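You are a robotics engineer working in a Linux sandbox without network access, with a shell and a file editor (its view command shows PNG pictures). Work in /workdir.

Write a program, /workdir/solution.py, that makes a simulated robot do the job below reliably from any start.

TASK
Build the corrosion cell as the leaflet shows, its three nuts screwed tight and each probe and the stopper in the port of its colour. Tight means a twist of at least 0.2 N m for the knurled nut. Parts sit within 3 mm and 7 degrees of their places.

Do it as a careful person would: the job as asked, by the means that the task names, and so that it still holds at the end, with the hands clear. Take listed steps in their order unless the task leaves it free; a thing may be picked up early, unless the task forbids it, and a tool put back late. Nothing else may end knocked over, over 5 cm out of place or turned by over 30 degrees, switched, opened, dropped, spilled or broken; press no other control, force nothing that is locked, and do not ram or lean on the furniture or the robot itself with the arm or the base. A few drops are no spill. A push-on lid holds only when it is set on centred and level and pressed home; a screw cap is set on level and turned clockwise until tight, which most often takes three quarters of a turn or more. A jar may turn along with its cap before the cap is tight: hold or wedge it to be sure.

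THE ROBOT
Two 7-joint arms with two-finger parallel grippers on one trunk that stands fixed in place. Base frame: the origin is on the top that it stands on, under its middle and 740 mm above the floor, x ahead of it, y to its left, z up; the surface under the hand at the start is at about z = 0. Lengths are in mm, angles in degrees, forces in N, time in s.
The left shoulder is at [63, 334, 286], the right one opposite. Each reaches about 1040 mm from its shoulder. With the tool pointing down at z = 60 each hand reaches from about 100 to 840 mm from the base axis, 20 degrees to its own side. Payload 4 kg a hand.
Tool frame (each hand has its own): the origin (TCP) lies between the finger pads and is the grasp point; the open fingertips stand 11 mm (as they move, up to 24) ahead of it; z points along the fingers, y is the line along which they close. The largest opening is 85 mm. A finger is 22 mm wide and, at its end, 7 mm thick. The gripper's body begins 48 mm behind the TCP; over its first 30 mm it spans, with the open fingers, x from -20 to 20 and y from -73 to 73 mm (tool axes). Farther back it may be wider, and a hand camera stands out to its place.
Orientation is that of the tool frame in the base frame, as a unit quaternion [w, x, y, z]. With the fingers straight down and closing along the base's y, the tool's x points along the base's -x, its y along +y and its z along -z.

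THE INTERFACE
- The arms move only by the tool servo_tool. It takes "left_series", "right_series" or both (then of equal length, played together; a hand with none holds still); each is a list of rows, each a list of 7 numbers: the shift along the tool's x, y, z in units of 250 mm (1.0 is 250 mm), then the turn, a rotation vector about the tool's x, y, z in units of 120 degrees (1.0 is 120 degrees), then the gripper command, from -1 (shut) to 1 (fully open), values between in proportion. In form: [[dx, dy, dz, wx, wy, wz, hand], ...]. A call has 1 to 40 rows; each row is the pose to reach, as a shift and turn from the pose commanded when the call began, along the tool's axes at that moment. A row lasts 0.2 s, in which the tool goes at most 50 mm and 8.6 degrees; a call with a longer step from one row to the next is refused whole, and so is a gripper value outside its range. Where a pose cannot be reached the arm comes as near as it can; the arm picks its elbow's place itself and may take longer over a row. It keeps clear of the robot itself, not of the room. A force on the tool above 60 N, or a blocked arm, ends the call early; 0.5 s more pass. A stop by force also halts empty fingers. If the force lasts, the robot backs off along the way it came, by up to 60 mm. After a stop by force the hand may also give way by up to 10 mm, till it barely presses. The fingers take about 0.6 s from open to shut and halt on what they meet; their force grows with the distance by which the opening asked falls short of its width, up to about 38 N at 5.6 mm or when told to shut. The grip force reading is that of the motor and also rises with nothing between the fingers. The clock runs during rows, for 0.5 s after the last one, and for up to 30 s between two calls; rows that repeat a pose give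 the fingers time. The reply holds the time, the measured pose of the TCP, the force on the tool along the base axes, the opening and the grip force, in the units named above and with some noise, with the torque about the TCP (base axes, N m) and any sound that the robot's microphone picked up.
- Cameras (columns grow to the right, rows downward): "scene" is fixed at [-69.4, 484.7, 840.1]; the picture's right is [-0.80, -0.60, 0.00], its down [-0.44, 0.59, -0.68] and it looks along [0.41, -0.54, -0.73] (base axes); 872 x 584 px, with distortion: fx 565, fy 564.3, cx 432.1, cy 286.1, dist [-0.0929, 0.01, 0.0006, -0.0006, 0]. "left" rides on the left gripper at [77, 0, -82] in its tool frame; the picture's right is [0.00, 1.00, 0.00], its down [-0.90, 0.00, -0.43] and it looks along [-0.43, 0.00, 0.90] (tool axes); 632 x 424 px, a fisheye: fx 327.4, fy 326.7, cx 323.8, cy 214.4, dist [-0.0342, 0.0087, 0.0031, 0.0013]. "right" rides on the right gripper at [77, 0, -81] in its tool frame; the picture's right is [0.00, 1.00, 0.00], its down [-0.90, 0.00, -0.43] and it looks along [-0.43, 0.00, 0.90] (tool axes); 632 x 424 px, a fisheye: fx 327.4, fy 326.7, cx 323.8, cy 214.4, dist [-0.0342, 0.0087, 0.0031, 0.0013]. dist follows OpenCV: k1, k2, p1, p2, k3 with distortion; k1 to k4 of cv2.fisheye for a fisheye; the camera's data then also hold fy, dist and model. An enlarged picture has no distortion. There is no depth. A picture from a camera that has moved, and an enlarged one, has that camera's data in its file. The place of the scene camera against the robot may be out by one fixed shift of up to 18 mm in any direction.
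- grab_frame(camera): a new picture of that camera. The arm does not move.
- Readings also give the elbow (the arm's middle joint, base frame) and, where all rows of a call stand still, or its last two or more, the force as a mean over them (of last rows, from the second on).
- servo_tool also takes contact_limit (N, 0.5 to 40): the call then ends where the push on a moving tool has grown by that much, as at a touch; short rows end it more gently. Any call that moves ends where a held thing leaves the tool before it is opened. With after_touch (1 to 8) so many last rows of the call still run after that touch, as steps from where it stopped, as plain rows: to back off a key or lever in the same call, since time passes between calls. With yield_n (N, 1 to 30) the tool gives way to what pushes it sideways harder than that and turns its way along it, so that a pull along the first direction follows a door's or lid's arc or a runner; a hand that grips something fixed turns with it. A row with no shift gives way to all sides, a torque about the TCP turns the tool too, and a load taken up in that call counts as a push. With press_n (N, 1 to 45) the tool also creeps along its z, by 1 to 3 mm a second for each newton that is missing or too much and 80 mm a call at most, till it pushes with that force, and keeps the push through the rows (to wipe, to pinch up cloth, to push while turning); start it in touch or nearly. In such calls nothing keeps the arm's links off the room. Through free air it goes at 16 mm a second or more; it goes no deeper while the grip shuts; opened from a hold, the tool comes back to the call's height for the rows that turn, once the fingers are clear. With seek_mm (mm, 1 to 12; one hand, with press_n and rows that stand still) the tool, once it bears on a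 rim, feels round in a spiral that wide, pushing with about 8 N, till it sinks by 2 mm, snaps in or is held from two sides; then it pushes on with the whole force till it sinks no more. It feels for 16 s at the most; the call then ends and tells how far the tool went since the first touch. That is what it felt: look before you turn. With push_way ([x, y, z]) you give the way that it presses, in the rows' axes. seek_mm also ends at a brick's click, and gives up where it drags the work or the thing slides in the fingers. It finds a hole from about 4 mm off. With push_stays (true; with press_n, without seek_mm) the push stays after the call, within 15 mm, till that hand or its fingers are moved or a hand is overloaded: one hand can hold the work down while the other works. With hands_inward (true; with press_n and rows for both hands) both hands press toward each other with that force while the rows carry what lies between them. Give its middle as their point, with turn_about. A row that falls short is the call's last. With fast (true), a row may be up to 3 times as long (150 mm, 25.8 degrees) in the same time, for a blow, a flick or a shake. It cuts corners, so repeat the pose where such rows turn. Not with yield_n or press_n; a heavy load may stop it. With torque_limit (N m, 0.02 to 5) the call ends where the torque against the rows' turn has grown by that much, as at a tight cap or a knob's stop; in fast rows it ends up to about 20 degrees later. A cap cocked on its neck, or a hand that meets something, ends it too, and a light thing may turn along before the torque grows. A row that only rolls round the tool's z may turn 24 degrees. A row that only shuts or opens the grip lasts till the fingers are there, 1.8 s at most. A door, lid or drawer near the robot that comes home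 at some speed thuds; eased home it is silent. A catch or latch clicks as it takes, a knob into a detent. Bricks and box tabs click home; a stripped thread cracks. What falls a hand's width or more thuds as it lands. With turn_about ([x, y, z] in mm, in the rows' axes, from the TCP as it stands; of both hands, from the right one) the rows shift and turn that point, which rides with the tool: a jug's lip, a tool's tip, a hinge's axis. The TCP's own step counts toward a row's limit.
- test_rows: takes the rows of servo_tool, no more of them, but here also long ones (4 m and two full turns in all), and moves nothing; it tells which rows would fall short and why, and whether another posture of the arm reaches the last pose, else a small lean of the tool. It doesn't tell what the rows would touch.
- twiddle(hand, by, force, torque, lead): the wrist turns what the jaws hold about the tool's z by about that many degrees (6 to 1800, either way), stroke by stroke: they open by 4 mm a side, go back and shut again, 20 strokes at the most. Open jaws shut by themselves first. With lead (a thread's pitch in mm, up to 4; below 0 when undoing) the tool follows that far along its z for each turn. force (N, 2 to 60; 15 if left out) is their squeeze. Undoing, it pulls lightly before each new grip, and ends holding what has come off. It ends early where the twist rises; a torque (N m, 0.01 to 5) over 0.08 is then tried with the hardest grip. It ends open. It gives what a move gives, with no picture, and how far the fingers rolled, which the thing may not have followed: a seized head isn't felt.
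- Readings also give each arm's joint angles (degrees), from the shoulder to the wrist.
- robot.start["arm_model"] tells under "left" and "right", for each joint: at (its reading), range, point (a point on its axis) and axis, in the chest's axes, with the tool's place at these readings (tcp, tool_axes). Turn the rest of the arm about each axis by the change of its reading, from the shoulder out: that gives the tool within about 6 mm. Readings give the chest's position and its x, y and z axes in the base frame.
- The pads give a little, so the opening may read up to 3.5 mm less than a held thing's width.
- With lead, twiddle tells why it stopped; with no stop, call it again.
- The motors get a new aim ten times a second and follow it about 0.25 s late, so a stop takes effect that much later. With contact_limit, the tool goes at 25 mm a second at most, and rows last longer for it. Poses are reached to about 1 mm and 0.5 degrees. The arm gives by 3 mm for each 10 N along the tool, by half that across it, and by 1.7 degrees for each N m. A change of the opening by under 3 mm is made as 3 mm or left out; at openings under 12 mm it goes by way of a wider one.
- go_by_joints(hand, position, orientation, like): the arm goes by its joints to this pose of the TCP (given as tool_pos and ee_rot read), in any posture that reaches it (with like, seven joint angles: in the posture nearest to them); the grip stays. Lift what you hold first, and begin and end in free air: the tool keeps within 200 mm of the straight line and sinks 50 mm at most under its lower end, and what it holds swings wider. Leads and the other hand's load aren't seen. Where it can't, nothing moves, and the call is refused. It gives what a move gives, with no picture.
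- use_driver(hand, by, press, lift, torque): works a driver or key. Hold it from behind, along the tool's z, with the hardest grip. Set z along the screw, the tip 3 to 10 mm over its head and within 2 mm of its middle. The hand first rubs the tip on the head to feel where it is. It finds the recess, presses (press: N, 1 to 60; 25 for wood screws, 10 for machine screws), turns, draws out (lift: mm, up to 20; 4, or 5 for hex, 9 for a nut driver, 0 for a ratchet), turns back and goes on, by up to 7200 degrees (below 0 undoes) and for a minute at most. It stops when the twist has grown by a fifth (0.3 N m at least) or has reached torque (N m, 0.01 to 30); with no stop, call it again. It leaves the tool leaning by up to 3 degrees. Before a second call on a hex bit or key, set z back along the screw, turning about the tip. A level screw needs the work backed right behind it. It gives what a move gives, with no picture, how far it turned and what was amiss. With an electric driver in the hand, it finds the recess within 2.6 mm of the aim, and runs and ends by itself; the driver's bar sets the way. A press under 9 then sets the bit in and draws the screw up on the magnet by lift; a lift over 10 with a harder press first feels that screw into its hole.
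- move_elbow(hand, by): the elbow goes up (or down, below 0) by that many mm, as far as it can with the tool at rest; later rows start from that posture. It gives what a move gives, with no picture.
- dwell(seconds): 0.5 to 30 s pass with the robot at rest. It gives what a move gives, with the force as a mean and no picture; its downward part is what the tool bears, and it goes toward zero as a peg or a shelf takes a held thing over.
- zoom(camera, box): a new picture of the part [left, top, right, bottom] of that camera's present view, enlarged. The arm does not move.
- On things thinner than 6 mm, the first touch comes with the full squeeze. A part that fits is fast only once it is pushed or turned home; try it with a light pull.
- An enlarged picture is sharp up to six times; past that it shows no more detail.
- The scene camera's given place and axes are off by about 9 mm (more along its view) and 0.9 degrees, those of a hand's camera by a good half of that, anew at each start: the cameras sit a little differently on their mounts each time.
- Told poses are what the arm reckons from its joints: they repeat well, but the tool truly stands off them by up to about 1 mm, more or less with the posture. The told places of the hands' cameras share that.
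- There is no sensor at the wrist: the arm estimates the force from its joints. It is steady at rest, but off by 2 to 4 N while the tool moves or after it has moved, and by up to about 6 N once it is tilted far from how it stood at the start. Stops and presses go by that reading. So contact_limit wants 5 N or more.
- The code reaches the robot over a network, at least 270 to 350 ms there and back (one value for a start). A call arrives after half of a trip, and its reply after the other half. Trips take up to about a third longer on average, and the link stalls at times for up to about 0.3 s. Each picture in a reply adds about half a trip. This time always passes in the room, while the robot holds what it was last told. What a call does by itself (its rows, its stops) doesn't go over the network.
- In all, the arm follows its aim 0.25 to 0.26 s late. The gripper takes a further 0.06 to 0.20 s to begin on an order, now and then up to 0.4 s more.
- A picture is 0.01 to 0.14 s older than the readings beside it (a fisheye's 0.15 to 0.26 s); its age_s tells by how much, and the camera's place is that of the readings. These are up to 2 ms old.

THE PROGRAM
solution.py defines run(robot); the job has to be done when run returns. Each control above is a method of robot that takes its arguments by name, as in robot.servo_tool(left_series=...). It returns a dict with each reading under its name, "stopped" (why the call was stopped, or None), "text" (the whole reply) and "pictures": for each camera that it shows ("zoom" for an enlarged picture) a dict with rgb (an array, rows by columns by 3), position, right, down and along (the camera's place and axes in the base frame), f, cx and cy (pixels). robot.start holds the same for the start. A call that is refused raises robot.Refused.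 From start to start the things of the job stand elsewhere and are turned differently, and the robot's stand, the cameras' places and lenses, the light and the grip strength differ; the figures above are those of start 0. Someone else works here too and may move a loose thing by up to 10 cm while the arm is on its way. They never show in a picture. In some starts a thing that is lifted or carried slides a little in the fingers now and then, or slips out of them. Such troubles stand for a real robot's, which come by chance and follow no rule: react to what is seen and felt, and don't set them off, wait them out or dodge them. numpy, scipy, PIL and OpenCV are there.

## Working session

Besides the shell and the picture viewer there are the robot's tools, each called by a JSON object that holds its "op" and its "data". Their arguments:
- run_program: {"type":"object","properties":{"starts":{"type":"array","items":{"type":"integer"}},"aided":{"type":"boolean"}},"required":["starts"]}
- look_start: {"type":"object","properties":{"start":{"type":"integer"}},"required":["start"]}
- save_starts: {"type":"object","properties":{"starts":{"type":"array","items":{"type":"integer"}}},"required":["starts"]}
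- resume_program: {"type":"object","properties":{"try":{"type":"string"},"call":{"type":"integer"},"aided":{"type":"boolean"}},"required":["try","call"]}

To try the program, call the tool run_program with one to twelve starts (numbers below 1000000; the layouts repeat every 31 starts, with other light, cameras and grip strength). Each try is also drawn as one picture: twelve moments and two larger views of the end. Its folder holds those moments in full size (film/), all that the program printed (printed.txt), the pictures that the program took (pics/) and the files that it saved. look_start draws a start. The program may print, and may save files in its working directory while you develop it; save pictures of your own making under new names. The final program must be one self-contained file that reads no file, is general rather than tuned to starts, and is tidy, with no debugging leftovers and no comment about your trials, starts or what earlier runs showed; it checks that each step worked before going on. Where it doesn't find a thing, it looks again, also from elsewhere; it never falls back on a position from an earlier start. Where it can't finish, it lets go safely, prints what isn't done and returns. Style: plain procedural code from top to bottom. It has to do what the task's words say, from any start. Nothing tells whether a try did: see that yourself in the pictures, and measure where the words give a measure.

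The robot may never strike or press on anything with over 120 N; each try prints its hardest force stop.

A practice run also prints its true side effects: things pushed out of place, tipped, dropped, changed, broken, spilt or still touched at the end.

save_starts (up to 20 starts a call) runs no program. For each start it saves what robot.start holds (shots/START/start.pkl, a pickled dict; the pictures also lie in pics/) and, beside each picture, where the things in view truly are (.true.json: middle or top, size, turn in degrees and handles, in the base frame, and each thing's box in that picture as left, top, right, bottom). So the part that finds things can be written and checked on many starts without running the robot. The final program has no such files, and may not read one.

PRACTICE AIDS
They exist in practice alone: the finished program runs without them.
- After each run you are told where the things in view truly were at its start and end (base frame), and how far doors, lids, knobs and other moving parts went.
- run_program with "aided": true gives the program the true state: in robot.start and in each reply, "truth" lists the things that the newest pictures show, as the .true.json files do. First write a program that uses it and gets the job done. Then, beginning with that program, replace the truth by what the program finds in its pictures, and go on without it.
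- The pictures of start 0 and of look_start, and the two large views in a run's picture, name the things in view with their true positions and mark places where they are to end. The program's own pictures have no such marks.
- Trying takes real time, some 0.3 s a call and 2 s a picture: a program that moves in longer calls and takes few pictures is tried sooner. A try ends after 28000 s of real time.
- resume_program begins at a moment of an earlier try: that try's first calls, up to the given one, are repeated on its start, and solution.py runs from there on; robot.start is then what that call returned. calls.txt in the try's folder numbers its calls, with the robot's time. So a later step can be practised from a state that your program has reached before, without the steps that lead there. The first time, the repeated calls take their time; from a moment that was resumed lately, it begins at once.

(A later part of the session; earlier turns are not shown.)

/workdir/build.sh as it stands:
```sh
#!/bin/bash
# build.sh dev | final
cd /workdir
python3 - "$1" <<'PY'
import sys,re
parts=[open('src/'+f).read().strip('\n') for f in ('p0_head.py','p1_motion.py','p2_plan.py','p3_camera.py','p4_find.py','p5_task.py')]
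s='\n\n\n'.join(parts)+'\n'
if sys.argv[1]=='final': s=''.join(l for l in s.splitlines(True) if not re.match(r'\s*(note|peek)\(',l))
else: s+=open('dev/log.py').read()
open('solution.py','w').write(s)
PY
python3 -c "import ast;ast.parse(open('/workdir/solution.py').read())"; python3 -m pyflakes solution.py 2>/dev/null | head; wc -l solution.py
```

{"op": "run_program", "data": {"starts": [342,343,345,346,349,351,352,355,356,357,358,360], "aided": true}}

```text
start 342: the program ran to its end; ended at 2038 s after 878 calls; force stops 0; side effects: none; picture: runs/053_start342/film.png
truly, at the start (base frame, mm): cell base middle [324.0, 163.0, 61.0], turned -23.0 degrees; polished sample disc middle [254.0, 546.0, 7.0], turned -86.0 degrees; masking cap middle [108.0, 520.0, 6.0], turned 48.0 degrees; cell tube middle [224.0, 366.0, 40.0], turned -55.0 degrees; cell lid middle [454.0, 487.0, 15.0], turned -54.0 degrees; graphite electrode middle [311.0, -36.0, 84.0], turned -149.0 degrees; graphite electrode middle [318.0, -148.0, 84.0], turned -149.0 degrees; gas tube middle [293.0, -105.0, 82.0], turned -149.0 degrees; temperature probe middle [363.0, -121.0, 88.0], turned -149.0 degrees; port stopper middle [267.0, -63.0, 105.0], turned -149.0 degrees; reference electrode middle [337.0, -78.0, 72.0], turned -149.0 degrees; knurled nut middle [168.0, 222.0, 8.0], turned 26.0 degrees; knurled nut middle [466.0, 66.0, 8.0], turned -97.0 degrees; knurled nut middle [115.0, 2.0, 8.0], turned 29.0 degrees; electrode holder middle [315.0, -92.0, 50.0], turned -59.0 degrees; leaflet middle [604.0, 85.0, 133.0], turned -90.0 degrees
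truly, at the end (base frame, mm): cell base middle [324.0, 163.0, 61.0], turned -23.0 degrees; masking cap middle [324.0, 162.0, 25.0], turned -1.0 degrees; cell tube middle [324.0, 162.0, 54.0], turned -174.0 degrees; cell lid middle [327.0, 170.0, 109.0], turned -23.0 degrees; graphite electrode middle [360.0, 159.0, 87.0], turned -26.0 degrees; graphite electrode middle [297.0, 186.0, 87.0], turned -77.0 degrees; gas tube middle [337.0, 196.0, 86.0], turned -120.0 degrees; temperature probe middle [293.0, 144.0, 91.0], turned -100.0 degrees; port stopper middle [332.0, 127.0, 109.0], turned -159.0 degrees; reference electrode middle [323.0, 162.0, 95.0], turned -77.0 degrees; knurled nut middle [255.0, 166.0, 112.0], turned 110.0 degrees; knurled nut middle [351.0, 227.0, 112.0], turned -118.0 degrees; knurled nut middle [375.0, 116.0, 112.0], turned -26.0 degrees; steel coupon middle [309.0, -565.0, 116.0], turned -89.0 degrees; steel coupon middle [370.0, -564.0, 116.0], turned -91.0 degrees; steel coupon middle [249.0, -564.0, 116.0], turned -89.0 degrees

start 343: the program ran to its end; ended at 2113 s after 888 calls; force stops 0; side effects: none; picture: runs/053_start343/film.png
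truly, at the start (base frame, mm): cell base middle [203.0, 45.0, 61.0], turned -90.0 degrees; polished sample disc middle [202.0, 376.0, 7.0], turned 137.0 degrees; masking cap middle [291.0, 333.0, 6.0], turned -64.0 degrees; cell tube middle [171.0, 219.0, 40.0], turned -18.0 degrees; cell lid middle [487.0, 277.0, 15.0], turned 114.0 degrees; graphite electrode middle [340.0, -142.0, 84.0], turned 152.0 degrees; graphite electrode middle [247.0, -206.0, 84.0], turned 152.0 degrees; gas tube middle [271.0, -162.0, 82.0], turned 152.0 degrees; temperature probe middle [294.0, -230.0, 88.0], turned 152.0 degrees; port stopper middle [294.0, -118.0, 105.0], turned 152.0 degrees; reference electrode middle [317.0, -186.0, 72.0], turned 152.0 degrees; knurled nut middle [367.0, 14.0, 8.0], turned 41.0 degrees; knurled nut middle [453.0, -151.0, 8.0], turned 129.0 degrees; knurled nut middle [166.0, -73.0, 8.0], turned -97.0 degrees; leaflet middle [604.0, -65.0, 133.0], turned -90.0 degrees; electrode holder middle [294.0, -174.0, 50.0], turned -118.0 degrees
truly, at the end (base frame, mm): cell base middle [203.0, 45.0, 61.0], turned -90.0 degrees; cell tube middle [203.0, 44.0, 54.0], turned -49.0 degrees; cell lid middle [212.0, 45.0, 109.0], turned -90.0 degrees; graphite electrode middle [215.0, 79.0, 87.0], turned 92.0 degrees; graphite electrode middle [214.0, 10.0, 87.0], turned 133.0 degrees; gas tube middle [240.0, 45.0, 86.0], turned -137.0 degrees; temperature probe middle [174.0, 66.0, 91.0], turned 133.0 degrees; port stopper middle [174.0, 24.0, 109.0], turned 153.0 degrees; reference electrode middle [203.0, 45.0, 95.0], turned -157.0 degrees; knurled nut middle [272.0, 45.0, 112.0], turned 24.0 degrees; knurled nut middle [180.0, 110.0, 112.0], turned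 120.0 degrees; knurled nut middle [179.0, -20.0, 112.0], turned -38.0 degrees; steel coupon middle [309.0, -715.0, 116.0], turned -89.0 degrees; steel coupon middle [370.0, -714.0, 116.0], turned -91.0 degrees; steel coupon middle [249.0, -714.0, 116.0], turned -89.0 degrees; steel coupon middle [309.0, -799.0, 116.0], turned -90.0 degrees

start 345: the program ran to its end; ended at 1789 s after 724 calls; force stops 0; side effects: none; picture: runs/053_start345/film.png
truly, at the start (base frame, mm): cell base middle [310.0, -98.0, 61.0], turned 94.0 degrees; polished sample disc middle [139.0, -64.0, 7.0], turned -139.0 degrees; masking cap middle [292.0, 318.0, 6.0], turned 82.0 degrees; cell tube middle [154.0, 168.0, 40.0], turned 79.0 degrees; cell lid middle [437.0, 105.0, 15.0], turned -3.0 degrees; graphite electrode middle [274.0, -287.0, 84.0], turned -165.0 degrees; graphite electrode middle [250.0, -397.0, 84.0], turned -165.0 degrees; gas tube middle [237.0, -348.0, 82.0], turned -165.0 degrees; temperature probe middle [300.0, -383.0, 88.0], turned -165.0 degrees; port stopper middle [224.0, -300.0, 105.0], turned -165.0 degrees; reference electrode middle [287.0, -335.0, 72.0], turned -165.0 degrees; knurled nut middle [414.0, -345.0, 8.0], turned -17.0 degrees; knurled nut middle [98.0, -197.0, 8.0], turned -44.0 degrees; knurled nut middle [154.0, -356.0, 8.0], turned -30.0 degrees; electrode holder middle [262.0, -342.0, 50.0], turned -75.0 degrees; leaflet middle [583.0, -252.0, 133.0], turned -92.0 degrees
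truly, at the end (base frame, mm): cell base middle [310.0, -98.0, 61.0], turned 94.0 degrees; polished sample disc middle [311.0, -98.0, 21.0], turned 162.0 degrees; masking cap middle [311.0, -97.0, 25.0], turned 143.0 degrees; cell tube middle [311.0, -97.0, 54.0], turned 90.0 degrees; cell lid middle [302.0, -98.0, 109.0], turned 94.0 degrees; graphite electrode middle [302.0, -132.0, 87.0], turned 95.0 degrees; graphite electrode middle [298.0, -64.0, 87.0], turned -55.0 degrees; gas tube middle [275.0, -100.0, 86.0], turned -85.0 degrees; temperature probe middle [342.0, -116.0, 91.0], turned 155.0 degrees; port stopper middle [338.0, -75.0, 109.0], turned -175.0 degrees; reference electrode middle [311.0, -98.0, 95.0], turned -95.0 degrees; knurled nut middle [242.0, -103.0, 112.0], turned -63.0 degrees; knurled nut middle [339.0, -161.0, 112.0], turned -177.0 degrees; knurled nut middle [329.0, -31.0, 112.0], turned 170.0 degrees; electrode holder middle [262.0, -342.0, 50.0], turned -75.0 degrees; steel coupon middle [309.0, -865.0, 116.0], turned -89.0 degrees

start 346: the program ran to its end; ended at 2487 s after 994 calls; force stops 0; side effects: none; picture: runs/053_start346/film.png
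truly, at the start (base frame, mm): cell base middle [296.0, 93.0, 61.0], turned -89.0 degrees; polished sample disc middle [362.0, 513.0, 7.0], turned 15.0 degrees; masking cap middle [242.0, 495.0, 6.0], turned 146.0 degrees; cell tube middle [43.0, 150.0, 40.0], turned 179.0 degrees; cell lid middle [505.0, 346.0, 15.0], turned 108.0 degrees; graphite electrode middle [344.0, -56.0, 84.0], turned -177.0 degrees; graphite electrode middle [297.0, -158.0, 84.0], turned -177.0 degrees; gas tube middle [295.0, -108.0, 82.0], turned -177.0 degrees; temperature probe middle [349.0, -156.0, 88.0], turned -177.0 degrees; port stopper middle [292.0, -58.0, 105.0], turned -177.0 degrees; reference electrode middle [347.0, -106.0, 72.0], turned -177.0 degrees; knurled nut middle [219.0, -221.0, 8.0], turned 27.0 degrees; knurled nut middle [442.0, 38.0, 8.0], turned 91.0 degrees; knurled nut middle [194.0, -58.0, 8.0], turned -141.0 degrees; electrode holder middle [321.0, -107.0, 50.0], turned -87.0 degrees; leaflet middle [595.0, -74.0, 133.0], turned -87.0 degrees
truly, at the end (base frame, mm): cell base middle [297.0, 93.0, 61.0], turned -90.0 degrees; masking cap middle [297.0, 93.0, 25.0], turned 85.0 degrees; cell tube middle [297.0, 93.0, 54.0], turned 160.0 degrees; cell lid middle [305.0, 93.0, 109.0], turned -89.0 degrees; graphite electrode middle [308.0, 128.0, 87.0], turned -98.0 degrees; graphite electrode middle [308.0, 59.0, 87.0], turned -137.0 degrees; gas tube middle [333.0, 93.0, 86.0], turned -117.0 degrees; temperature probe middle [268.0, 114.0, 91.0], turned -177.0 degrees; port stopper middle [268.0, 72.0, 109.0], turned 167.0 degrees; reference electrode middle [297.0, 94.0, 95.0], turned -167.0 degrees; knurled nut middle [274.0, 28.0, 112.0],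 turned 65.0 degrees; knurled nut middle [366.0, 93.0, 112.0], turned 45.0 degrees; knurled nut middle [273.0, 157.0, 112.0], turned -69.0 degrees; steel coupon middle [309.0, -665.0, 116.0], turned -89.0 degrees; steel coupon middle [370.0, -664.0, 116.0], turned -91.0 degrees; steel coupon middle [249.0, -664.0, 116.0], turned -89.0 degrees

start 349: the program ran to its end; ended at 1699 s after 716 calls; force stops 0; side effects: none; picture: runs/053_start349/film.png
truly, at the start (base frame, mm): cell base middle [298.0, -13.0, 61.0], turned -85.0 degrees; polished sample disc middle [199.0, 343.0, 7.0], turned -21.0 degrees; masking cap middle [366.0, 256.0, 6.0], turned 76.0 degrees; cell tube middle [209.0, 208.0, 40.0], turned -41.0 degrees; cell lid middle [499.0, 289.0, 15.0], turned 99.0 degrees; graphite electrode middle [392.0, -164.0, 84.0], turned 176.0 degrees; graphite electrode middle [334.0, -260.0, 84.0], turned 176.0 degrees; gas tube middle [337.0, -210.0, 82.0], turned 176.0 degrees; temperature probe middle [385.0, -263.0, 88.0], turned 176.0 degrees; port stopper middle [340.0, -160.0, 105.0], turned 176.0 degrees; reference electrode middle [389.0, -213.0, 72.0], turned 176.0 degrees; knurled nut middle [154.0, -18.0, 8.0], turned 23.0 degrees; knurled nut middle [426.0, -77.0, 8.0], turned 91.0 degrees; knurled nut middle [314.0, -373.0, 8.0], turned -13.0 degrees; electrode holder middle [363.0, -212.0, 50.0], turned -94.0 degrees; leaflet middle [567.0, -136.0, 133.0], turned -93.0 degrees
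truly, at the end (base frame, mm): cell base middle [298.0, -13.0, 61.0], turned -85.0 degrees; masking cap middle [298.0, -13.0, 25.0], turned 36.0 degrees; cell tube middle [299.0, -13.0, 54.0], turned -70.0 degrees; cell lid middle [307.0, -12.0, 109.0], turned -85.0 degrees; graphite electrode middle [307.0, 23.0, 87.0], turned -94.0 degrees; graphite electrode middle [313.0, -45.0, 87.0], turned -124.0 degrees; gas tube middle [335.0, -9.0, 86.0], turned 157.0 degrees; temperature probe middle [268.0, 7.0, 91.0], turned -34.0 degrees; port stopper middle [271.0, -36.0, 109.0], turned 166.0 degrees; reference electrode middle [299.0, -12.0, 95.0], turned -174.0 degrees; knurled nut middle [367.0, -7.0, 112.0], turned 58.0 degrees; knurled nut middle [280.0, -80.0, 112.0], turned 154.0 degrees; knurled nut middle [269.0, 50.0, 112.0], turned 70.0 degrees; steel coupon middle [308.0, -765.0, 116.0], turned -89.0 degrees; steel coupon middle [370.0, -764.0, 116.0], turned -91.0 degrees; steel coupon middle [249.0, -764.0, 116.0], turned -89.0 degrees

start 351: the program ran to its end; ended at 1831 s after 759 calls; force stops 0; side effects: none; picture: runs/053_start351/film.png
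truly, at the start (base frame, mm): cell base middle [279.0, -41.0, 61.0], turned 176.0 degrees; polished sample disc middle [42.0, 202.0, 7.0], turned -112.0 degrees; masking cap middle [282.0, 282.0, 6.0], turned -135.0 degrees; cell tube middle [228.0, 165.0, 40.0], turned 12.0 degrees; cell lid middle [429.0, 209.0, 15.0], turned -90.0 degrees; graphite electrode middle [250.0, -224.0, 84.0], turned -161.0 degrees; graphite electrode middle [233.0, -336.0, 84.0], turned -161.0 degrees; gas tube middle [217.0, -288.0, 82.0], turned -161.0 degrees; temperature probe middle [283.0, -319.0, 88.0], turned -161.0 degrees; port stopper middle [201.0, -241.0, 105.0], turned -161.0 degrees; reference electrode middle [266.0, -272.0, 72.0], turned -161.0 degrees; knurled nut middle [126.0, -87.0, 8.0], turned -40.0 degrees; knurled nut middle [442.0, -72.0, 8.0], turned -98.0 degrees; knurled nut middle [453.0, -212.0, 8.0], turned -118.0 degrees; leaflet middle [604.0, -115.0, 133.0], turned -90.0 degrees; electrode holder middle [242.0, -280.0, 50.0], turned -71.0 degrees
truly, at the end (base frame, mm): cell base middle [279.0, -41.0, 61.0], turned 176.0 degrees; masking cap middle [279.0, -40.0, 25.0], turned 116.0 degrees; cell tube middle [279.0, -41.0, 54.0], turned -7.0 degrees; cell lid middle [279.0, -49.0, 109.0], turned 176.0 degrees; graphite electrode middle [245.0, -50.0, 87.0], turned -31.0 degrees; graphite electrode middle [313.0, -54.0, 87.0], turned -111.0 degrees; gas tube middle [277.0, -77.0, 86.0], turned 139.0 degrees; temperature probe middle [303.0, -13.0, 91.0], turned -141.0 degrees; port stopper middle [261.0, -10.0, 109.0], turned -141.0 degrees; reference electrode middle [279.0, -41.0, 95.0], turned 168.0 degrees; knurled nut middle [216.0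, -13.0, 112.0], turned -105.0 degrees; knurled nut middle [274.0, -110.0, 112.0], turned -154.0 degrees; knurled nut middle [345.0, -22.0, 112.0], turned -121.0 degrees; steel coupon middle [308.0, -765.0, 116.0], turned -89.0 degrees; steel coupon middle [370.0, -764.0, 116.0], turned -91.0 degrees; steel coupon middle [249.0, -764.0, 116.0], turned -89.0 degrees

start 352: the program ran to its end; ended at 1817 s after 772 calls; force stops 0; side effects: none; picture: runs/053_start352/film.png
truly, at the start (base frame, mm): cell base middle [235.0, 211.0, 61.0], turned -66.0 degrees; polished sample disc middle [276.0, 564.0, 7.0], turned -126.0 degrees; masking cap middle [320.0, 381.0, 6.0], turned -164.0 degrees; cell tube middle [137.0, 534.0, 40.0], turned -91.0 degrees; cell lid middle [487.0, 392.0, 15.0], turned -76.0 degrees; graphite electrode middle [318.0, 22.0, 84.0], turned 158.0 degrees; graphite electrode middle [232.0, -51.0, 84.0], turned 158.0 degrees; gas tube middle [251.0, -5.0, 82.0], turned 158.0 degrees; temperature probe middle [281.0, -70.0, 88.0], turned 158.0 degrees; port stopper middle [270.0, 42.0, 105.0], turned 158.0 degrees; reference electrode middle [299.0, -24.0, 72.0], turned 158.0 degrees; knurled nut middle [371.0, -158.0, 8.0], turned -123.0 degrees; knurled nut middle [205.0, -171.0, 8.0], turned -27.0 degrees; knurled nut middle [99.0, -127.0, 8.0], turned -120.0 degrees; electrode holder middle [275.0, -14.0, 50.0], turned -112.0 degrees; leaflet middle [596.0, -20.0, 133.0], turned -86.0 degrees
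truly, at the end (base frame, mm): cell base middle [235.0, 211.0, 61.0], turned -66.0 degrees; polished sample disc middle [235.0, 212.0, 21.0], turned -156.0 degrees; masking cap middle [235.0, 211.0, 25.0], turned -155.0 degrees; cell tube middle [236.0, 211.0, 54.0], turned 159.0 degrees; cell lid middle [243.0, 215.0, 109.0], turned -66.0 degrees; graphite electrode middle [231.0, 247.0, 87.0], turned -91.0 degrees; graphite electrode middle [259.0, 185.0, 87.0], turned -121.0 degrees; gas tube middle [268.0, 226.0, 86.0], turned 119.0 degrees; temperature probe middle [200.0, 219.0, 91.0], turned 49.0 degrees; port stopper middle [217.0, 180.0, 109.0], turned 168.0 degrees; reference electrode middle [235.0, 212.0, 95.0], turned -153.0 degrees; knurled nut middle [298.0, 239.0, 112.0], turned -118.0 degrees; knurled nut middle [187.0, 261.0, 112.0], turned -70.0 degrees; knurled nut middle [240.0, 143.0, 112.0], turned -138.0 degrees; steel coupon middle [309.0, -615.0, 116.0], turned -89.0 degrees; steel coupon middle [370.0, -614.0, 116.0], turned -91.0 degrees

start 355: the program ran to its end; ended at 2220 s after 980 calls; force stops 0; side effects: none; picture: runs/053_start355/film.png
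truly, at the start (base frame, mm): cell base middle [277.0, -112.0, 61.0], turned 7.0 degrees; polished sample disc middle [120.0, 202.0, 7.0], turned 41.0 degrees; masking cap middle [199.0, 203.0, 6.0], turned -114.0 degrees; cell tube middle [124.0, 74.0, 40.0], turned 7.0 degrees; cell lid middle [373.0, 123.0, 15.0], turned -104.0 degrees; graphite electrode middle [363.0, -347.0, 84.0], turned 180.0 degrees; graphite electrode middle [311.0, -447.0, 84.0], turned 180.0 degrees; gas tube middle [311.0, -397.0, 82.0], turned 180.0 degrees; temperature probe middle [363.0, -447.0, 88.0], turned 180.0 degrees; port stopper middle [311.0, -347.0, 105.0], turned 180.0 degrees; reference electrode middle [363.0, -397.0, 72.0], turned 180.0 degrees; knurled nut middle [446.0, -398.0, 8.0], turned 94.0 degrees; knurled nut middle [214.0, -360.0, 8.0], turned -14.0 degrees; knurled nut middle [141.0, -214.0, 8.0], turned 68.0 degrees; electrode holder middle [337.0, -397.0, 50.0], turned -90.0 degrees; leaflet middle [612.0, -223.0, 133.0], turned -91.0 degrees
truly, at the end (base frame, mm): cell base middle [277.0, -112.0, 61.0], turned 7.0 degrees; masking cap middle [277.0, -112.0, 25.0], turned -95.0 degrees; cell tube middle [277.0, -112.0, 54.0], turned -43.0 degrees; cell lid middle [276.0, -104.0, 109.0], turned 7.0 degrees; graphite electrode middle [242.0, -105.0, 87.0], turned -170.0 degrees; graphite electrode middle [310.0, -97.0, 87.0], turned -121.0 degrees; gas tube middle [273.0, -76.0, 86.0], turned -80.0 degrees; temperature probe middle [260.0, -143.0, 91.0], turned -121.0 degrees; port stopper middle [302.0, -139.0, 109.0], turned -140.0 degrees; reference electrode middle [278.0, -112.0, 95.0], turned 176.0 degrees; knurled nut middle [269.0, -43.0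, 112.0], turned 97.0 degrees; knurled nut middle [344.0, -128.0, 112.0], turned 46.0 degrees; knurled nut middle [215.0, -143.0, 112.0], turned -40.0 degrees; electrode holder middle [337.0, -397.0, 50.0], turned -90.0 degrees; steel coupon middle [308.0, -865.0, 116.0], turned -89.0 degrees; steel coupon middle [370.0, -864.0, 116.0], turned -91.0 degrees

start 356: the program ran to its end; ended at 1677 s after 718 calls; force stops 0; side effects: none; picture: runs/053_start356/film.png
truly, at the start (base frame, mm): cell base middle [212.0, 30.0, 61.0], turned 15.0 degrees; polished sample disc middle [328.0, 368.0, 7.0], turned -52.0 degrees; masking cap middle [130.0, 427.0, 6.0], turned 159.0 degrees; cell tube middle [202.0, 233.0, 40.0], turned 163.0 degrees; cell lid middle [505.0, 274.0, 15.0], turned 97.0 degrees; graphite electrode middle [224.0, -181.0, 84.0], turned -156.0 degrees; graphite electrode middle [217.0, -293.0, 84.0], turned -156.0 degrees; gas tube middle [196.0, -248.0, 82.0], turned -156.0 degrees; temperature probe middle [264.0, -272.0, 88.0], turned -156.0 degrees; port stopper middle [176.0, -202.0, 105.0], turned -156.0 degrees; reference electrode middle [244.0, -227.0, 72.0], turned -156.0 degrees; knurled nut middle [355.0, 15.0, 8.0], turned 91.0 degrees; knurled nut middle [433.0, -77.0, 8.0], turned 65.0 degrees; knurled nut middle [341.0, -271.0, 8.0], turned -62.0 degrees; leaflet middle [581.0, -95.0, 133.0], turned -92.0 degrees; electrode holder middle [220.0, -237.0, 50.0], turned -66.0 degrees
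truly, at the end (base frame, mm): cell base middle [212.0, 30.0, 61.0], turned 15.0 degrees; masking cap middle [212.0, 30.0, 25.0], turned 39.0 degrees; cell tube middle [212.0, 30.0, 54.0], turned 114.0 degrees; cell lid middle [210.0, 38.0, 109.0], turned 14.0 degrees; graphite electrode middle [243.0, 49.0, 87.0], turned -6.0 degrees; graphite electrode middle [176.0, 32.0, 87.0], turned -46.0 degrees; gas tube middle [203.0, 65.0, 86.0], turned 134.0 degrees; temperature probe middle [198.0, -4.0, 91.0], turned 134.0 degrees; port stopper middle [240.0, 7.0, 109.0], turned -106.0 degrees; reference electrode middle [212.0, 30.0, 95.0], turned -106.0 degrees; knurled nut middle [155.0, -9.0, 112.0], turned 101.0 degrees; knurled nut middle [194.0, 97.0, 112.0], turned 7.0 degrees; knurled nut middle [280.0, 23.0, 112.0], turned -42.0 degrees; steel coupon middle [309.0, -715.0, 116.0], turned -89.0 degrees; steel coupon middle [370.0, -714.0, 116.0], turned -91.0 degrees; steel coupon middle [249.0, -714.0, 116.0], turned -89.0 degrees

start 357: the program ran to its end; ended at 1721 s after 721 calls; force stops 0; side effects: none; picture: runs/053_start357/film.png
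truly, at the start (base frame, mm): cell base middle [299.0, 10.0, 61.0], turned -88.0 degrees; polished sample disc middle [109.0, 104.0, 7.0], turned 85.0 degrees; masking cap middle [205.0, 435.0, 6.0], turned -82.0 degrees; cell tube middle [232.0, 262.0, 40.0], turned -166.0 degrees; cell lid middle [454.0, 276.0, 15.0], turned -126.0 degrees; graphite electrode middle [374.0, -140.0, 84.0], turned 177.0 degrees; graphite electrode middle [317.0, -237.0, 84.0], turned 177.0 degrees; gas tube middle [319.0, -187.0, 82.0], turned 177.0 degrees; temperature probe middle [369.0, -240.0, 88.0], turned 177.0 degrees; port stopper middle [322.0, -137.0, 105.0], turned 177.0 degrees; reference electrode middle [371.0, -190.0, 72.0], turned 177.0 degrees; knurled nut middle [387.0, -347.0, 8.0], turned 19.0 degrees; knurled nut middle [251.0, -328.0, 8.0], turned -80.0 degrees; knurled nut middle [459.0, -14.0, 8.0], turned -171.0 degrees; electrode holder middle [345.0, -189.0, 50.0], turned -93.0 degrees; leaflet middle [604.0, -74.0, 133.0], turned -88.0 degrees
truly, at the end (base frame, mm): cell base middle [299.0, 10.0, 61.0], turned -88.0 degrees; masking cap middle [298.0, 10.0, 25.0], turned -152.0 degrees; cell tube middle [299.0, 10.0, 54.0], turned 164.0 degrees; cell lid middle [307.0, 10.0, 109.0], turned -88.0 degrees; graphite electrode middle [308.0, 45.0, 87.0], turned -93.0 degrees; graphite electrode middle [311.0, -23.0, 87.0], turned -133.0 degrees; gas tube middle [335.0, 11.0, 86.0], turned -123.0 degrees; temperature probe middle [268.0, 30.0, 91.0], turned -43.0 degrees; port stopper middle [270.0, -12.0, 109.0], turned 167.0 degrees; reference electrode middle [299.0, 10.0, 95.0], turned 177.0 degrees; knurled nut middle [368.0, 13.0, 112.0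], turned 68.0 degrees; knurled nut middle [278.0, -56.0, 112.0], turned -88.0 degrees; knurled nut middle [273.0, 74.0, 112.0], turned 166.0 degrees; steel coupon middle [309.0, -715.0, 116.0], turned -89.0 degrees; steel coupon middle [370.0, -714.0, 116.0], turned -91.0 degrees; steel coupon middle [249.0, -714.0, 116.0], turned -89.0 degrees

start 358: the program ran to its end; ended at 2368 s after 1011 calls; force stops 0; side effects: none; picture: runs/053_start358/film.png
truly, at the start (base frame, mm): cell base middle [308.0, 95.0, 61.0], turned -99.0 degrees; polished sample disc middle [227.0, 461.0, 7.0], turned -123.0 degrees; masking cap middle [354.0, 458.0, 6.0], turned -111.0 degrees; cell tube middle [225.0, 312.0, 40.0], turned 12.0 degrees; cell lid middle [504.0, 349.0, 15.0], turned 10.0 degrees; graphite electrode middle [328.0, -91.0, 84.0], turned -162.0 degrees; graphite electrode middle [310.0, -202.0, 84.0], turned -162.0 degrees; gas tube middle [294.0, -155.0, 82.0], turned -162.0 degrees; temperature probe middle [359.0, -187.0, 88.0], turned -162.0 degrees; port stopper middle [279.0, -107.0, 105.0], turned -162.0 degrees; reference electrode middle [344.0, -139.0, 72.0], turned -162.0 degrees; knurled nut middle [125.0, 42.0, 8.0], turned -130.0 degrees; knurled nut middle [342.0, -342.0, 8.0], turned 9.0 degrees; knurled nut middle [157.0, -88.0, 8.0], turned 13.0 degrees; leaflet middle [587.0, -75.0, 133.0], turned -84.0 degrees; electrode holder middle [319.0, -147.0, 50.0], turned -72.0 degrees
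truly, at the end (base frame, mm): cell base middle [308.0, 95.0, 61.0], turned -99.0 degrees; masking cap middle [308.0, 95.0, 25.0], turned 155.0 degrees; cell tube middle [309.0, 95.0, 54.0], turned 22.0 degrees; cell lid middle [316.0, 94.0, 109.0], turned -99.0 degrees; graphite electrode middle [325.0, 128.0, 87.0], turned -102.0 degrees; graphite electrode middle [314.0, 60.0, 87.0], turned -143.0 degrees; gas tube middle [344.0, 90.0, 86.0], turned -113.0 degrees; temperature probe middle [283.0, 121.0, 91.0], turned 153.0 degrees; port stopper middle [277.0, 79.0, 109.0], turned 157.0 degrees; reference electrode middle [308.0, 95.0, 95.0], turned -172.0 degrees; knurled nut middle [275.0, 35.0, 112.0], turned 169.0 degrees; knurled nut middle [295.0, 163.0, 112.0], turned 24.0 degrees; knurled nut middle [376.0, 84.0, 112.0], turned -29.0 degrees; steel coupon middle [309.0, -665.0, 116.0], turned -89.0 degrees; steel coupon middle [370.0, -664.0, 116.0], turned -91.0 degrees; steel coupon middle [249.0, -664.0, 116.0], turned -89.0 degrees
Turned home, but not felt to be tight: third nut.

start 360: the program ran to its end; ended at 1641 s after 705 calls; force stops 0; side effects: none; picture: runs/053_start360/film.png
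truly, at the start (base frame, mm): cell base middle [208.0, -33.0, 61.0], turned 24.0 degrees; polished sample disc middle [380.0, 171.0, 7.0], turned -21.0 degrees; masking cap middle [281.0, 355.0, 6.0], turned -34.0 degrees; cell tube middle [205.0, 163.0, 40.0], turned -14.0 degrees; cell lid middle [544.0, 205.0, 15.0], turned 87.0 degrees; graphite electrode middle [444.0, -142.0, 84.0], turned 177.0 degrees; graphite electrode middle [387.0, -239.0, 84.0], turned 177.0 degrees; gas tube middle [390.0, -189.0, 82.0], turned 177.0 degrees; temperature probe middle [439.0, -242.0, 88.0], turned 177.0 degrees; port stopper middle [392.0, -139.0, 105.0], turned 177.0 degrees; reference electrode middle [442.0, -192.0, 72.0], turned 177.0 degrees; knurled nut middle [375.0, 106.0, 8.0], turned -26.0 degrees; knurled nut middle [430.0, 10.0, 8.0], turned 140.0 degrees; knurled nut middle [327.0, -416.0, 8.0], turned -48.0 degrees; electrode holder middle [416.0, -191.0, 50.0], turned -93.0 degrees; leaflet middle [593.0, -148.0, 133.0], turned -92.0 degrees
truly, at the end (base frame, mm): cell base middle [208.0, -32.0, 61.0], turned 24.0 degrees; masking cap middle [208.0, -33.0, 25.0], turned -65.0 degrees; cell tube middle [208.0, -33.0, 54.0], turned -53.0 degrees; cell lid middle [205.0, -25.0, 109.0], turned 24.0 degrees; graphite electrode middle [235.0, -8.0, 87.0], turned -163.0 degrees; graphite electrode middle [172.0, -36.0, 87.0], turned 157.0 degrees; gas tube middle [194.0, 1.0, 86.0], turned -92.0 degrees; temperature probe middle [201.0, -67.0, 91.0], turned -104.0 degrees; port stopper middle [239.0, -51.0, 109.0], turned -103.0 degrees; reference electrode middle [208.0, -32.0, 95.0], turned -163.0 degrees; knurled nut middle [180.0, 31.0, 112.0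], turned -98.0 degrees; knurled nut middle [158.0, -80.0, 112.0], turned 71.0 degrees; knurled nut middle [276.0, -28.0, 112.0], turned -19.0 degrees; steel coupon middle [308.0, -765.0, 116.0], turned -89.0 degrees; steel coupon middle [370.0, -764.0, 116.0], turned -91.0 degrees; steel coupon middle [249.0, -764.0, 116.0], turned -89.0 degrees
```

```bash
cd /workdir; python3 dev/sum.py $(ls runs | grep ^053_) 2>&1 | cut -c1-260 | tail -60; python3 dev/t_yaw.py 053
```

```text
053_start342 grip 35.6 | 345:touch cap [0.47, -0.37, 1.77] 376:low(tube@take0 0.06) 378:find_again tube 539:SLIP(gripped lid at [447.2, 481.0, 127.3]) 543:find_again lid 690:jump(lid@over [-0.1, 0.2, -5.8] 0.97) 846:jump(nut@turned [0.2, -0.0, 2.7] 0.73) 1111:

053_start343 grip 26.5 | 220:low(disc@take0 0.08) 222:find_again disc 518:jump(tube@over [0.0, -0.0, -4.8] 0.54) 638:SLIP(gripped second nut at [367.8, 13.0, 99.1]) 641:find_again second nut 768:touch second nut [0.15, -0.11, 12.12] SEEK 1036:jump(nut@turned [

053_start345 grip 33.7 | 670:touch third nut [-0.23, -0.02, 9.59] SEEK 930:touch second nut [0.33, 0.48, 10.72] SEEK 1152:jump(lid@stand [-0.3, 2.6, 0.3] 0.99) 1203:contact(stand first nut) 1221:contact(home [-0.64, -0.32, -5.82]) 1258:contact(stand third nut)

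053_start346 grip 34.7 | 221:SLIP(gripped disc at [361.5, 513.2, 83.3]) 224:find_again disc 328:SLIP(gripped disc at [360.8, 510.8, 138.0]) 332:find_again disc 1037:SLIP(lifted third nut at [238.6, 26.3, 197.6]) 1046:find_again third nut 1178:SLIP(lifted third

053_start349 grip 40.6 | 334:low(tube@take0 0.06) 336:find_again tube 571:touch third nut [-0.45, -0.19, 9.09] SEEK 739:touch first nut [-0.18, -0.73, 9.57] SEEK 1158:contact(stand third nut) 1197:contact(stand first nut) 1236:contact(stand second nut) 1280:co

053_start351 grip 22.5 | 536:touch third nut [-0.01, 0.41, 9.27] SEEK 680:low(nut@take0 0.02) 683:find_again first nut 1242:contact(stand third nut) 1260:contact(home [-0.34, -0.71, -4.33]) 1292:contact(stand first nut) 1310:contact(home [0.08, -0.32, -5.33]) 

053_start352 grip 37.6 | 1271:contact(stand second nut) 1312:contact(stand first nut) 1356:contact(stand third nut) 1402:contact(stand second nut) 1432:contact(stand first nut) 1464:contact(stand third nut) 

053_start355 grip 30.5 | 271:low(cap@take0 0.09) 274:find_again cap 354:SLIP(over cap at [275.8, -112.6, 101.1]) 358:find_again cap 573:SLIP(gripped lid at [365.3, 125.3, 148.7]) 577:find_again lid 717:SLIP(lifted lid at [365.2, 128.1, 212.0]) 721:find_again l

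053_start356 grip 27.6 | 1078:contact(stand first nut) 1096:contact(home [0.59, -0.53, -4.6]) 1133:contact(stand third nut) 1152:contact(home [0.85, -0.43, -6.05]) 1184:contact(stand second nut) 1202:contact(home [0.94, 0.59, -6.3]) 1241:contact(stand first nu

053_start357 grip 23.3 | 1108:contact(stand first nut) 1127:contact(home [0.05, 0.1, -5.42]) 1166:contact(stand third nut) 1185:contact(home [-0.15, -0.46, -5.41]) 1224:contact(stand second nut) 1242:contact(home [0.19, 0.16, -4.85]) 1275:contact(stand first n

053_start358 grip 42.4 | 225:SLIP(over disc at [362.8, 260.1, 106.4]) 228:find_again disc 436:SLIP(lifted cap at [353.2, 457.7, 163.9]) 438:find_again cap 558:SLIP(over cap at [306.4, 96.5, 79.3]) 562:find_again cap 998:touch third nut [0.17, -0.51, 9.77] SEEK

053_start360 grip 42.7 | 336:touch cap [0.6, -0.58, 1.69] 615:jump(nut@turned [0.0, 0.1, 2.6] 0.79) 665:touch third nut [-0.54, 0.1, 10.43] SEEK 790:jump(nut@turned [-0.1, 0.1, 2.6] 0.8) 834:touch second nut [-0.19, -0.05, 10.26] SEEK 1107:contact(stand first 

base@after:0.89/0.97 base@enter:0.71/0.94 base@lifted:0.97/0.97 base@over:0.87/0.97 base@study:0.84/0.96 cap@after:0.78/0.85 cap@enter:0.77/0.88 cap@lifted:0.66/0.78 cap@over:0.63/0.80 cap@take0:0.09/0.93 cap@take45:0.82/0.94 disc@after:0.64/0.71 disc@enter:0.
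21.7 L10 r -107:248 153   9         S 410 | r  -81:238 126  30         S 394 | l  -69:230 138  29         S 397
22.8 L16 r  110:228 167   9         S 404 | l -171:235 132  17         S 384 | r  -51:232 143  19         S 394
25.8 L 2 l   71:240 161   8         S 409 | l  159:248 123  29         S 400 | l   -7:249 129  13         S 391
26.8 L15 l   55:236 164  12         S 412 | l  141:237 135  29         S 401 | r  -11:238 136  17         S 391
29.8 L14 l  143:249 155   5         S 409 | r   -3:241 136  20         S 397 | r   86:248 130  22         S 400
32.8 L 4 r   -7:245 164  10         S 419 | r -145:247 130  16         S 393 | r -150:247 133  19         S 399
33.8 L 5 l   92:248 154   9         S 411 | l  -31:245 128  26         S 399 | r  110:244 136  25         S 405
34.8 L 1 l  -67:238 169   4         S 411 | l  156:243 133  28         S 404 | l   29:238 176   1         S 415
36.8 L11 l  -63:241 169   7         S 417 | l  -29:247 134  20         S 401 | r -100:250 136  12         S 398
39.8 L 8 r  112:246 163   6         S 415 | l  107:242 139  17         S 398 | r -170:245 139  12         S 396
41.8 L17 l   23:240 168   6         S 414 | l   80:242 137  19   4   7 S 416 | r -149:242 141  17         S 400
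41.8 L19 l  -46:240 170   4         S 414 | r  118:239 138  30         S 407 | r   23:240 144  18         S 402
```

```bash
cd /workdir && grep -n "rim\|slid\|pushed\|home" runs/053_start358/log.txt | cut -c1-230 | tail -80
```

```text
876:## 1485 1625 home [-0.12, -1.17, -5.4]
900:## 1524 1677 home [-0.55, -1.33, -5.71]
925:## 1569 1732 home [0.45, -0.02, -4.61]
949:## 1604 1780 rim first nut {hand=left way=171.36 heading=351.36 cost=2.70} [0.53, -0.6, -1.15] -0.84
951:## 1606 1784 slid first nut 4.00 0.20 [1.53, -3.41, 44.9]
953:## 1607 1788 slid first nut 8.00 0.51 [-5.78, -2.6, 44.2]
955:## 1609 1792 slid first nut 12.00 0.75 [-11.17, -3.01, 44.3]
957:## 1610 1796 slid first nut 16.00 1.68 [-15.43, -2.95, 43.2]
959:## 1612 1799 slid first nut 20.00 6.17 [-16.77, -1.44, 42.9]
962:## 1617 1809 pushed first nut 0.22
976:## 1636 1824 rim third nut {hand=left way=-79.34 heading=-79.34 cost=2.54} [0.23, 0.37, -2.11] -0.77
978:## 1638 1828 slid third nut 4.00 0.22 [-10.29, -6.0, 44.1]
980:## 1639 1831 slid third nut 8.00 3.85 [-14.12, -5.28, 44.6]
982:## 1640 1835 slid third nut 12.00 7.65 [-13.86, -3.9, 43.2]
985:## 1645 1844 pushed third nut 0.18
1000:## 1668 1864 rim second nut {hand=right way=61.51 heading=61.51 cost=1.73} [-0.0, 0.41, -2.51] -0.39
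1002:## 1670 1867 slid second nut 4.00 1.35 [-17.79, -2.03, 43.9]
1004:## 1671 1871 slid second nut 8.00 6.00 [-18.9, -2.29, 45.7]
1007:## 1676 1879 pushed second nut 0.24
1026:## 1730 1941 home [0.24, -0.66, -3.67]
1049:## 1759 1983 rim third nut {hand=left way=-79.42 heading=-79.42 cost=2.54} [1.61, 0.46, -2.36] -0.81
1051:## 1760 1987 slid third nut 4.00 0.21 [-11.05, -4.14, 43.9]
1053:## 1762 1991 slid third nut 8.00 2.92 [-12.78, -2.5, 46.1]
1055:## 1764 1995 slid third nut 12.00 6.92 [-13.23, -0.58, 42.7]
1058:## 1768 2003 pushed third nut 0.17
1076:## 1816 2061 home [-0.59, -0.31, -3.3]
1099:## 1845 2101 rim third nut {hand=left way=-79.44 heading=-79.44 cost=2.54} [0.18, 0.09, -1.87] -0.38
1101:## 1847 2105 slid third nut 4.00 0.21 [-10.0, -6.17, 44.7]
1103:## 1848 2109 slid third nut 8.00 3.49 [-13.27, -2.41, 45.3]
1105:## 1850 2113 slid third nut 12.00 7.15 [-13.66, -0.71, 43.3]
1108:## 1855 2121 pushed third nut 0.18
1126:## 1902 2184 home [-0.73, -0.69, -3.88]
1149:## 1931 2231 rim third nut {hand=left way=-79.51 heading=-79.51 cost=2.54} [0.28, 0.1, -1.57] -0.32
1151:## 1933 2235 slid third nut 4.00 0.21 [-9.21, -5.82, 45.6]
1153:## 1934 2239 slid third nut 8.00 2.60 [-12.56, -4.69, 44.4]
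1155:## 1936 2243 slid third nut 12.00 6.75 [-13.96, -1.79, 43.5]
1158:## 1940 2251 pushed third nut 0.18
```

```bash
cd /workdir && ./build.sh final && grep -n "note(\|peek(\|truth\|open(" solution.py; cp solution.py dev/final_054.py; md5sum solution.py
```

```text
1952 solution.py
22568776134b9bbd7dcf9fd65ab50632  solution.py
```

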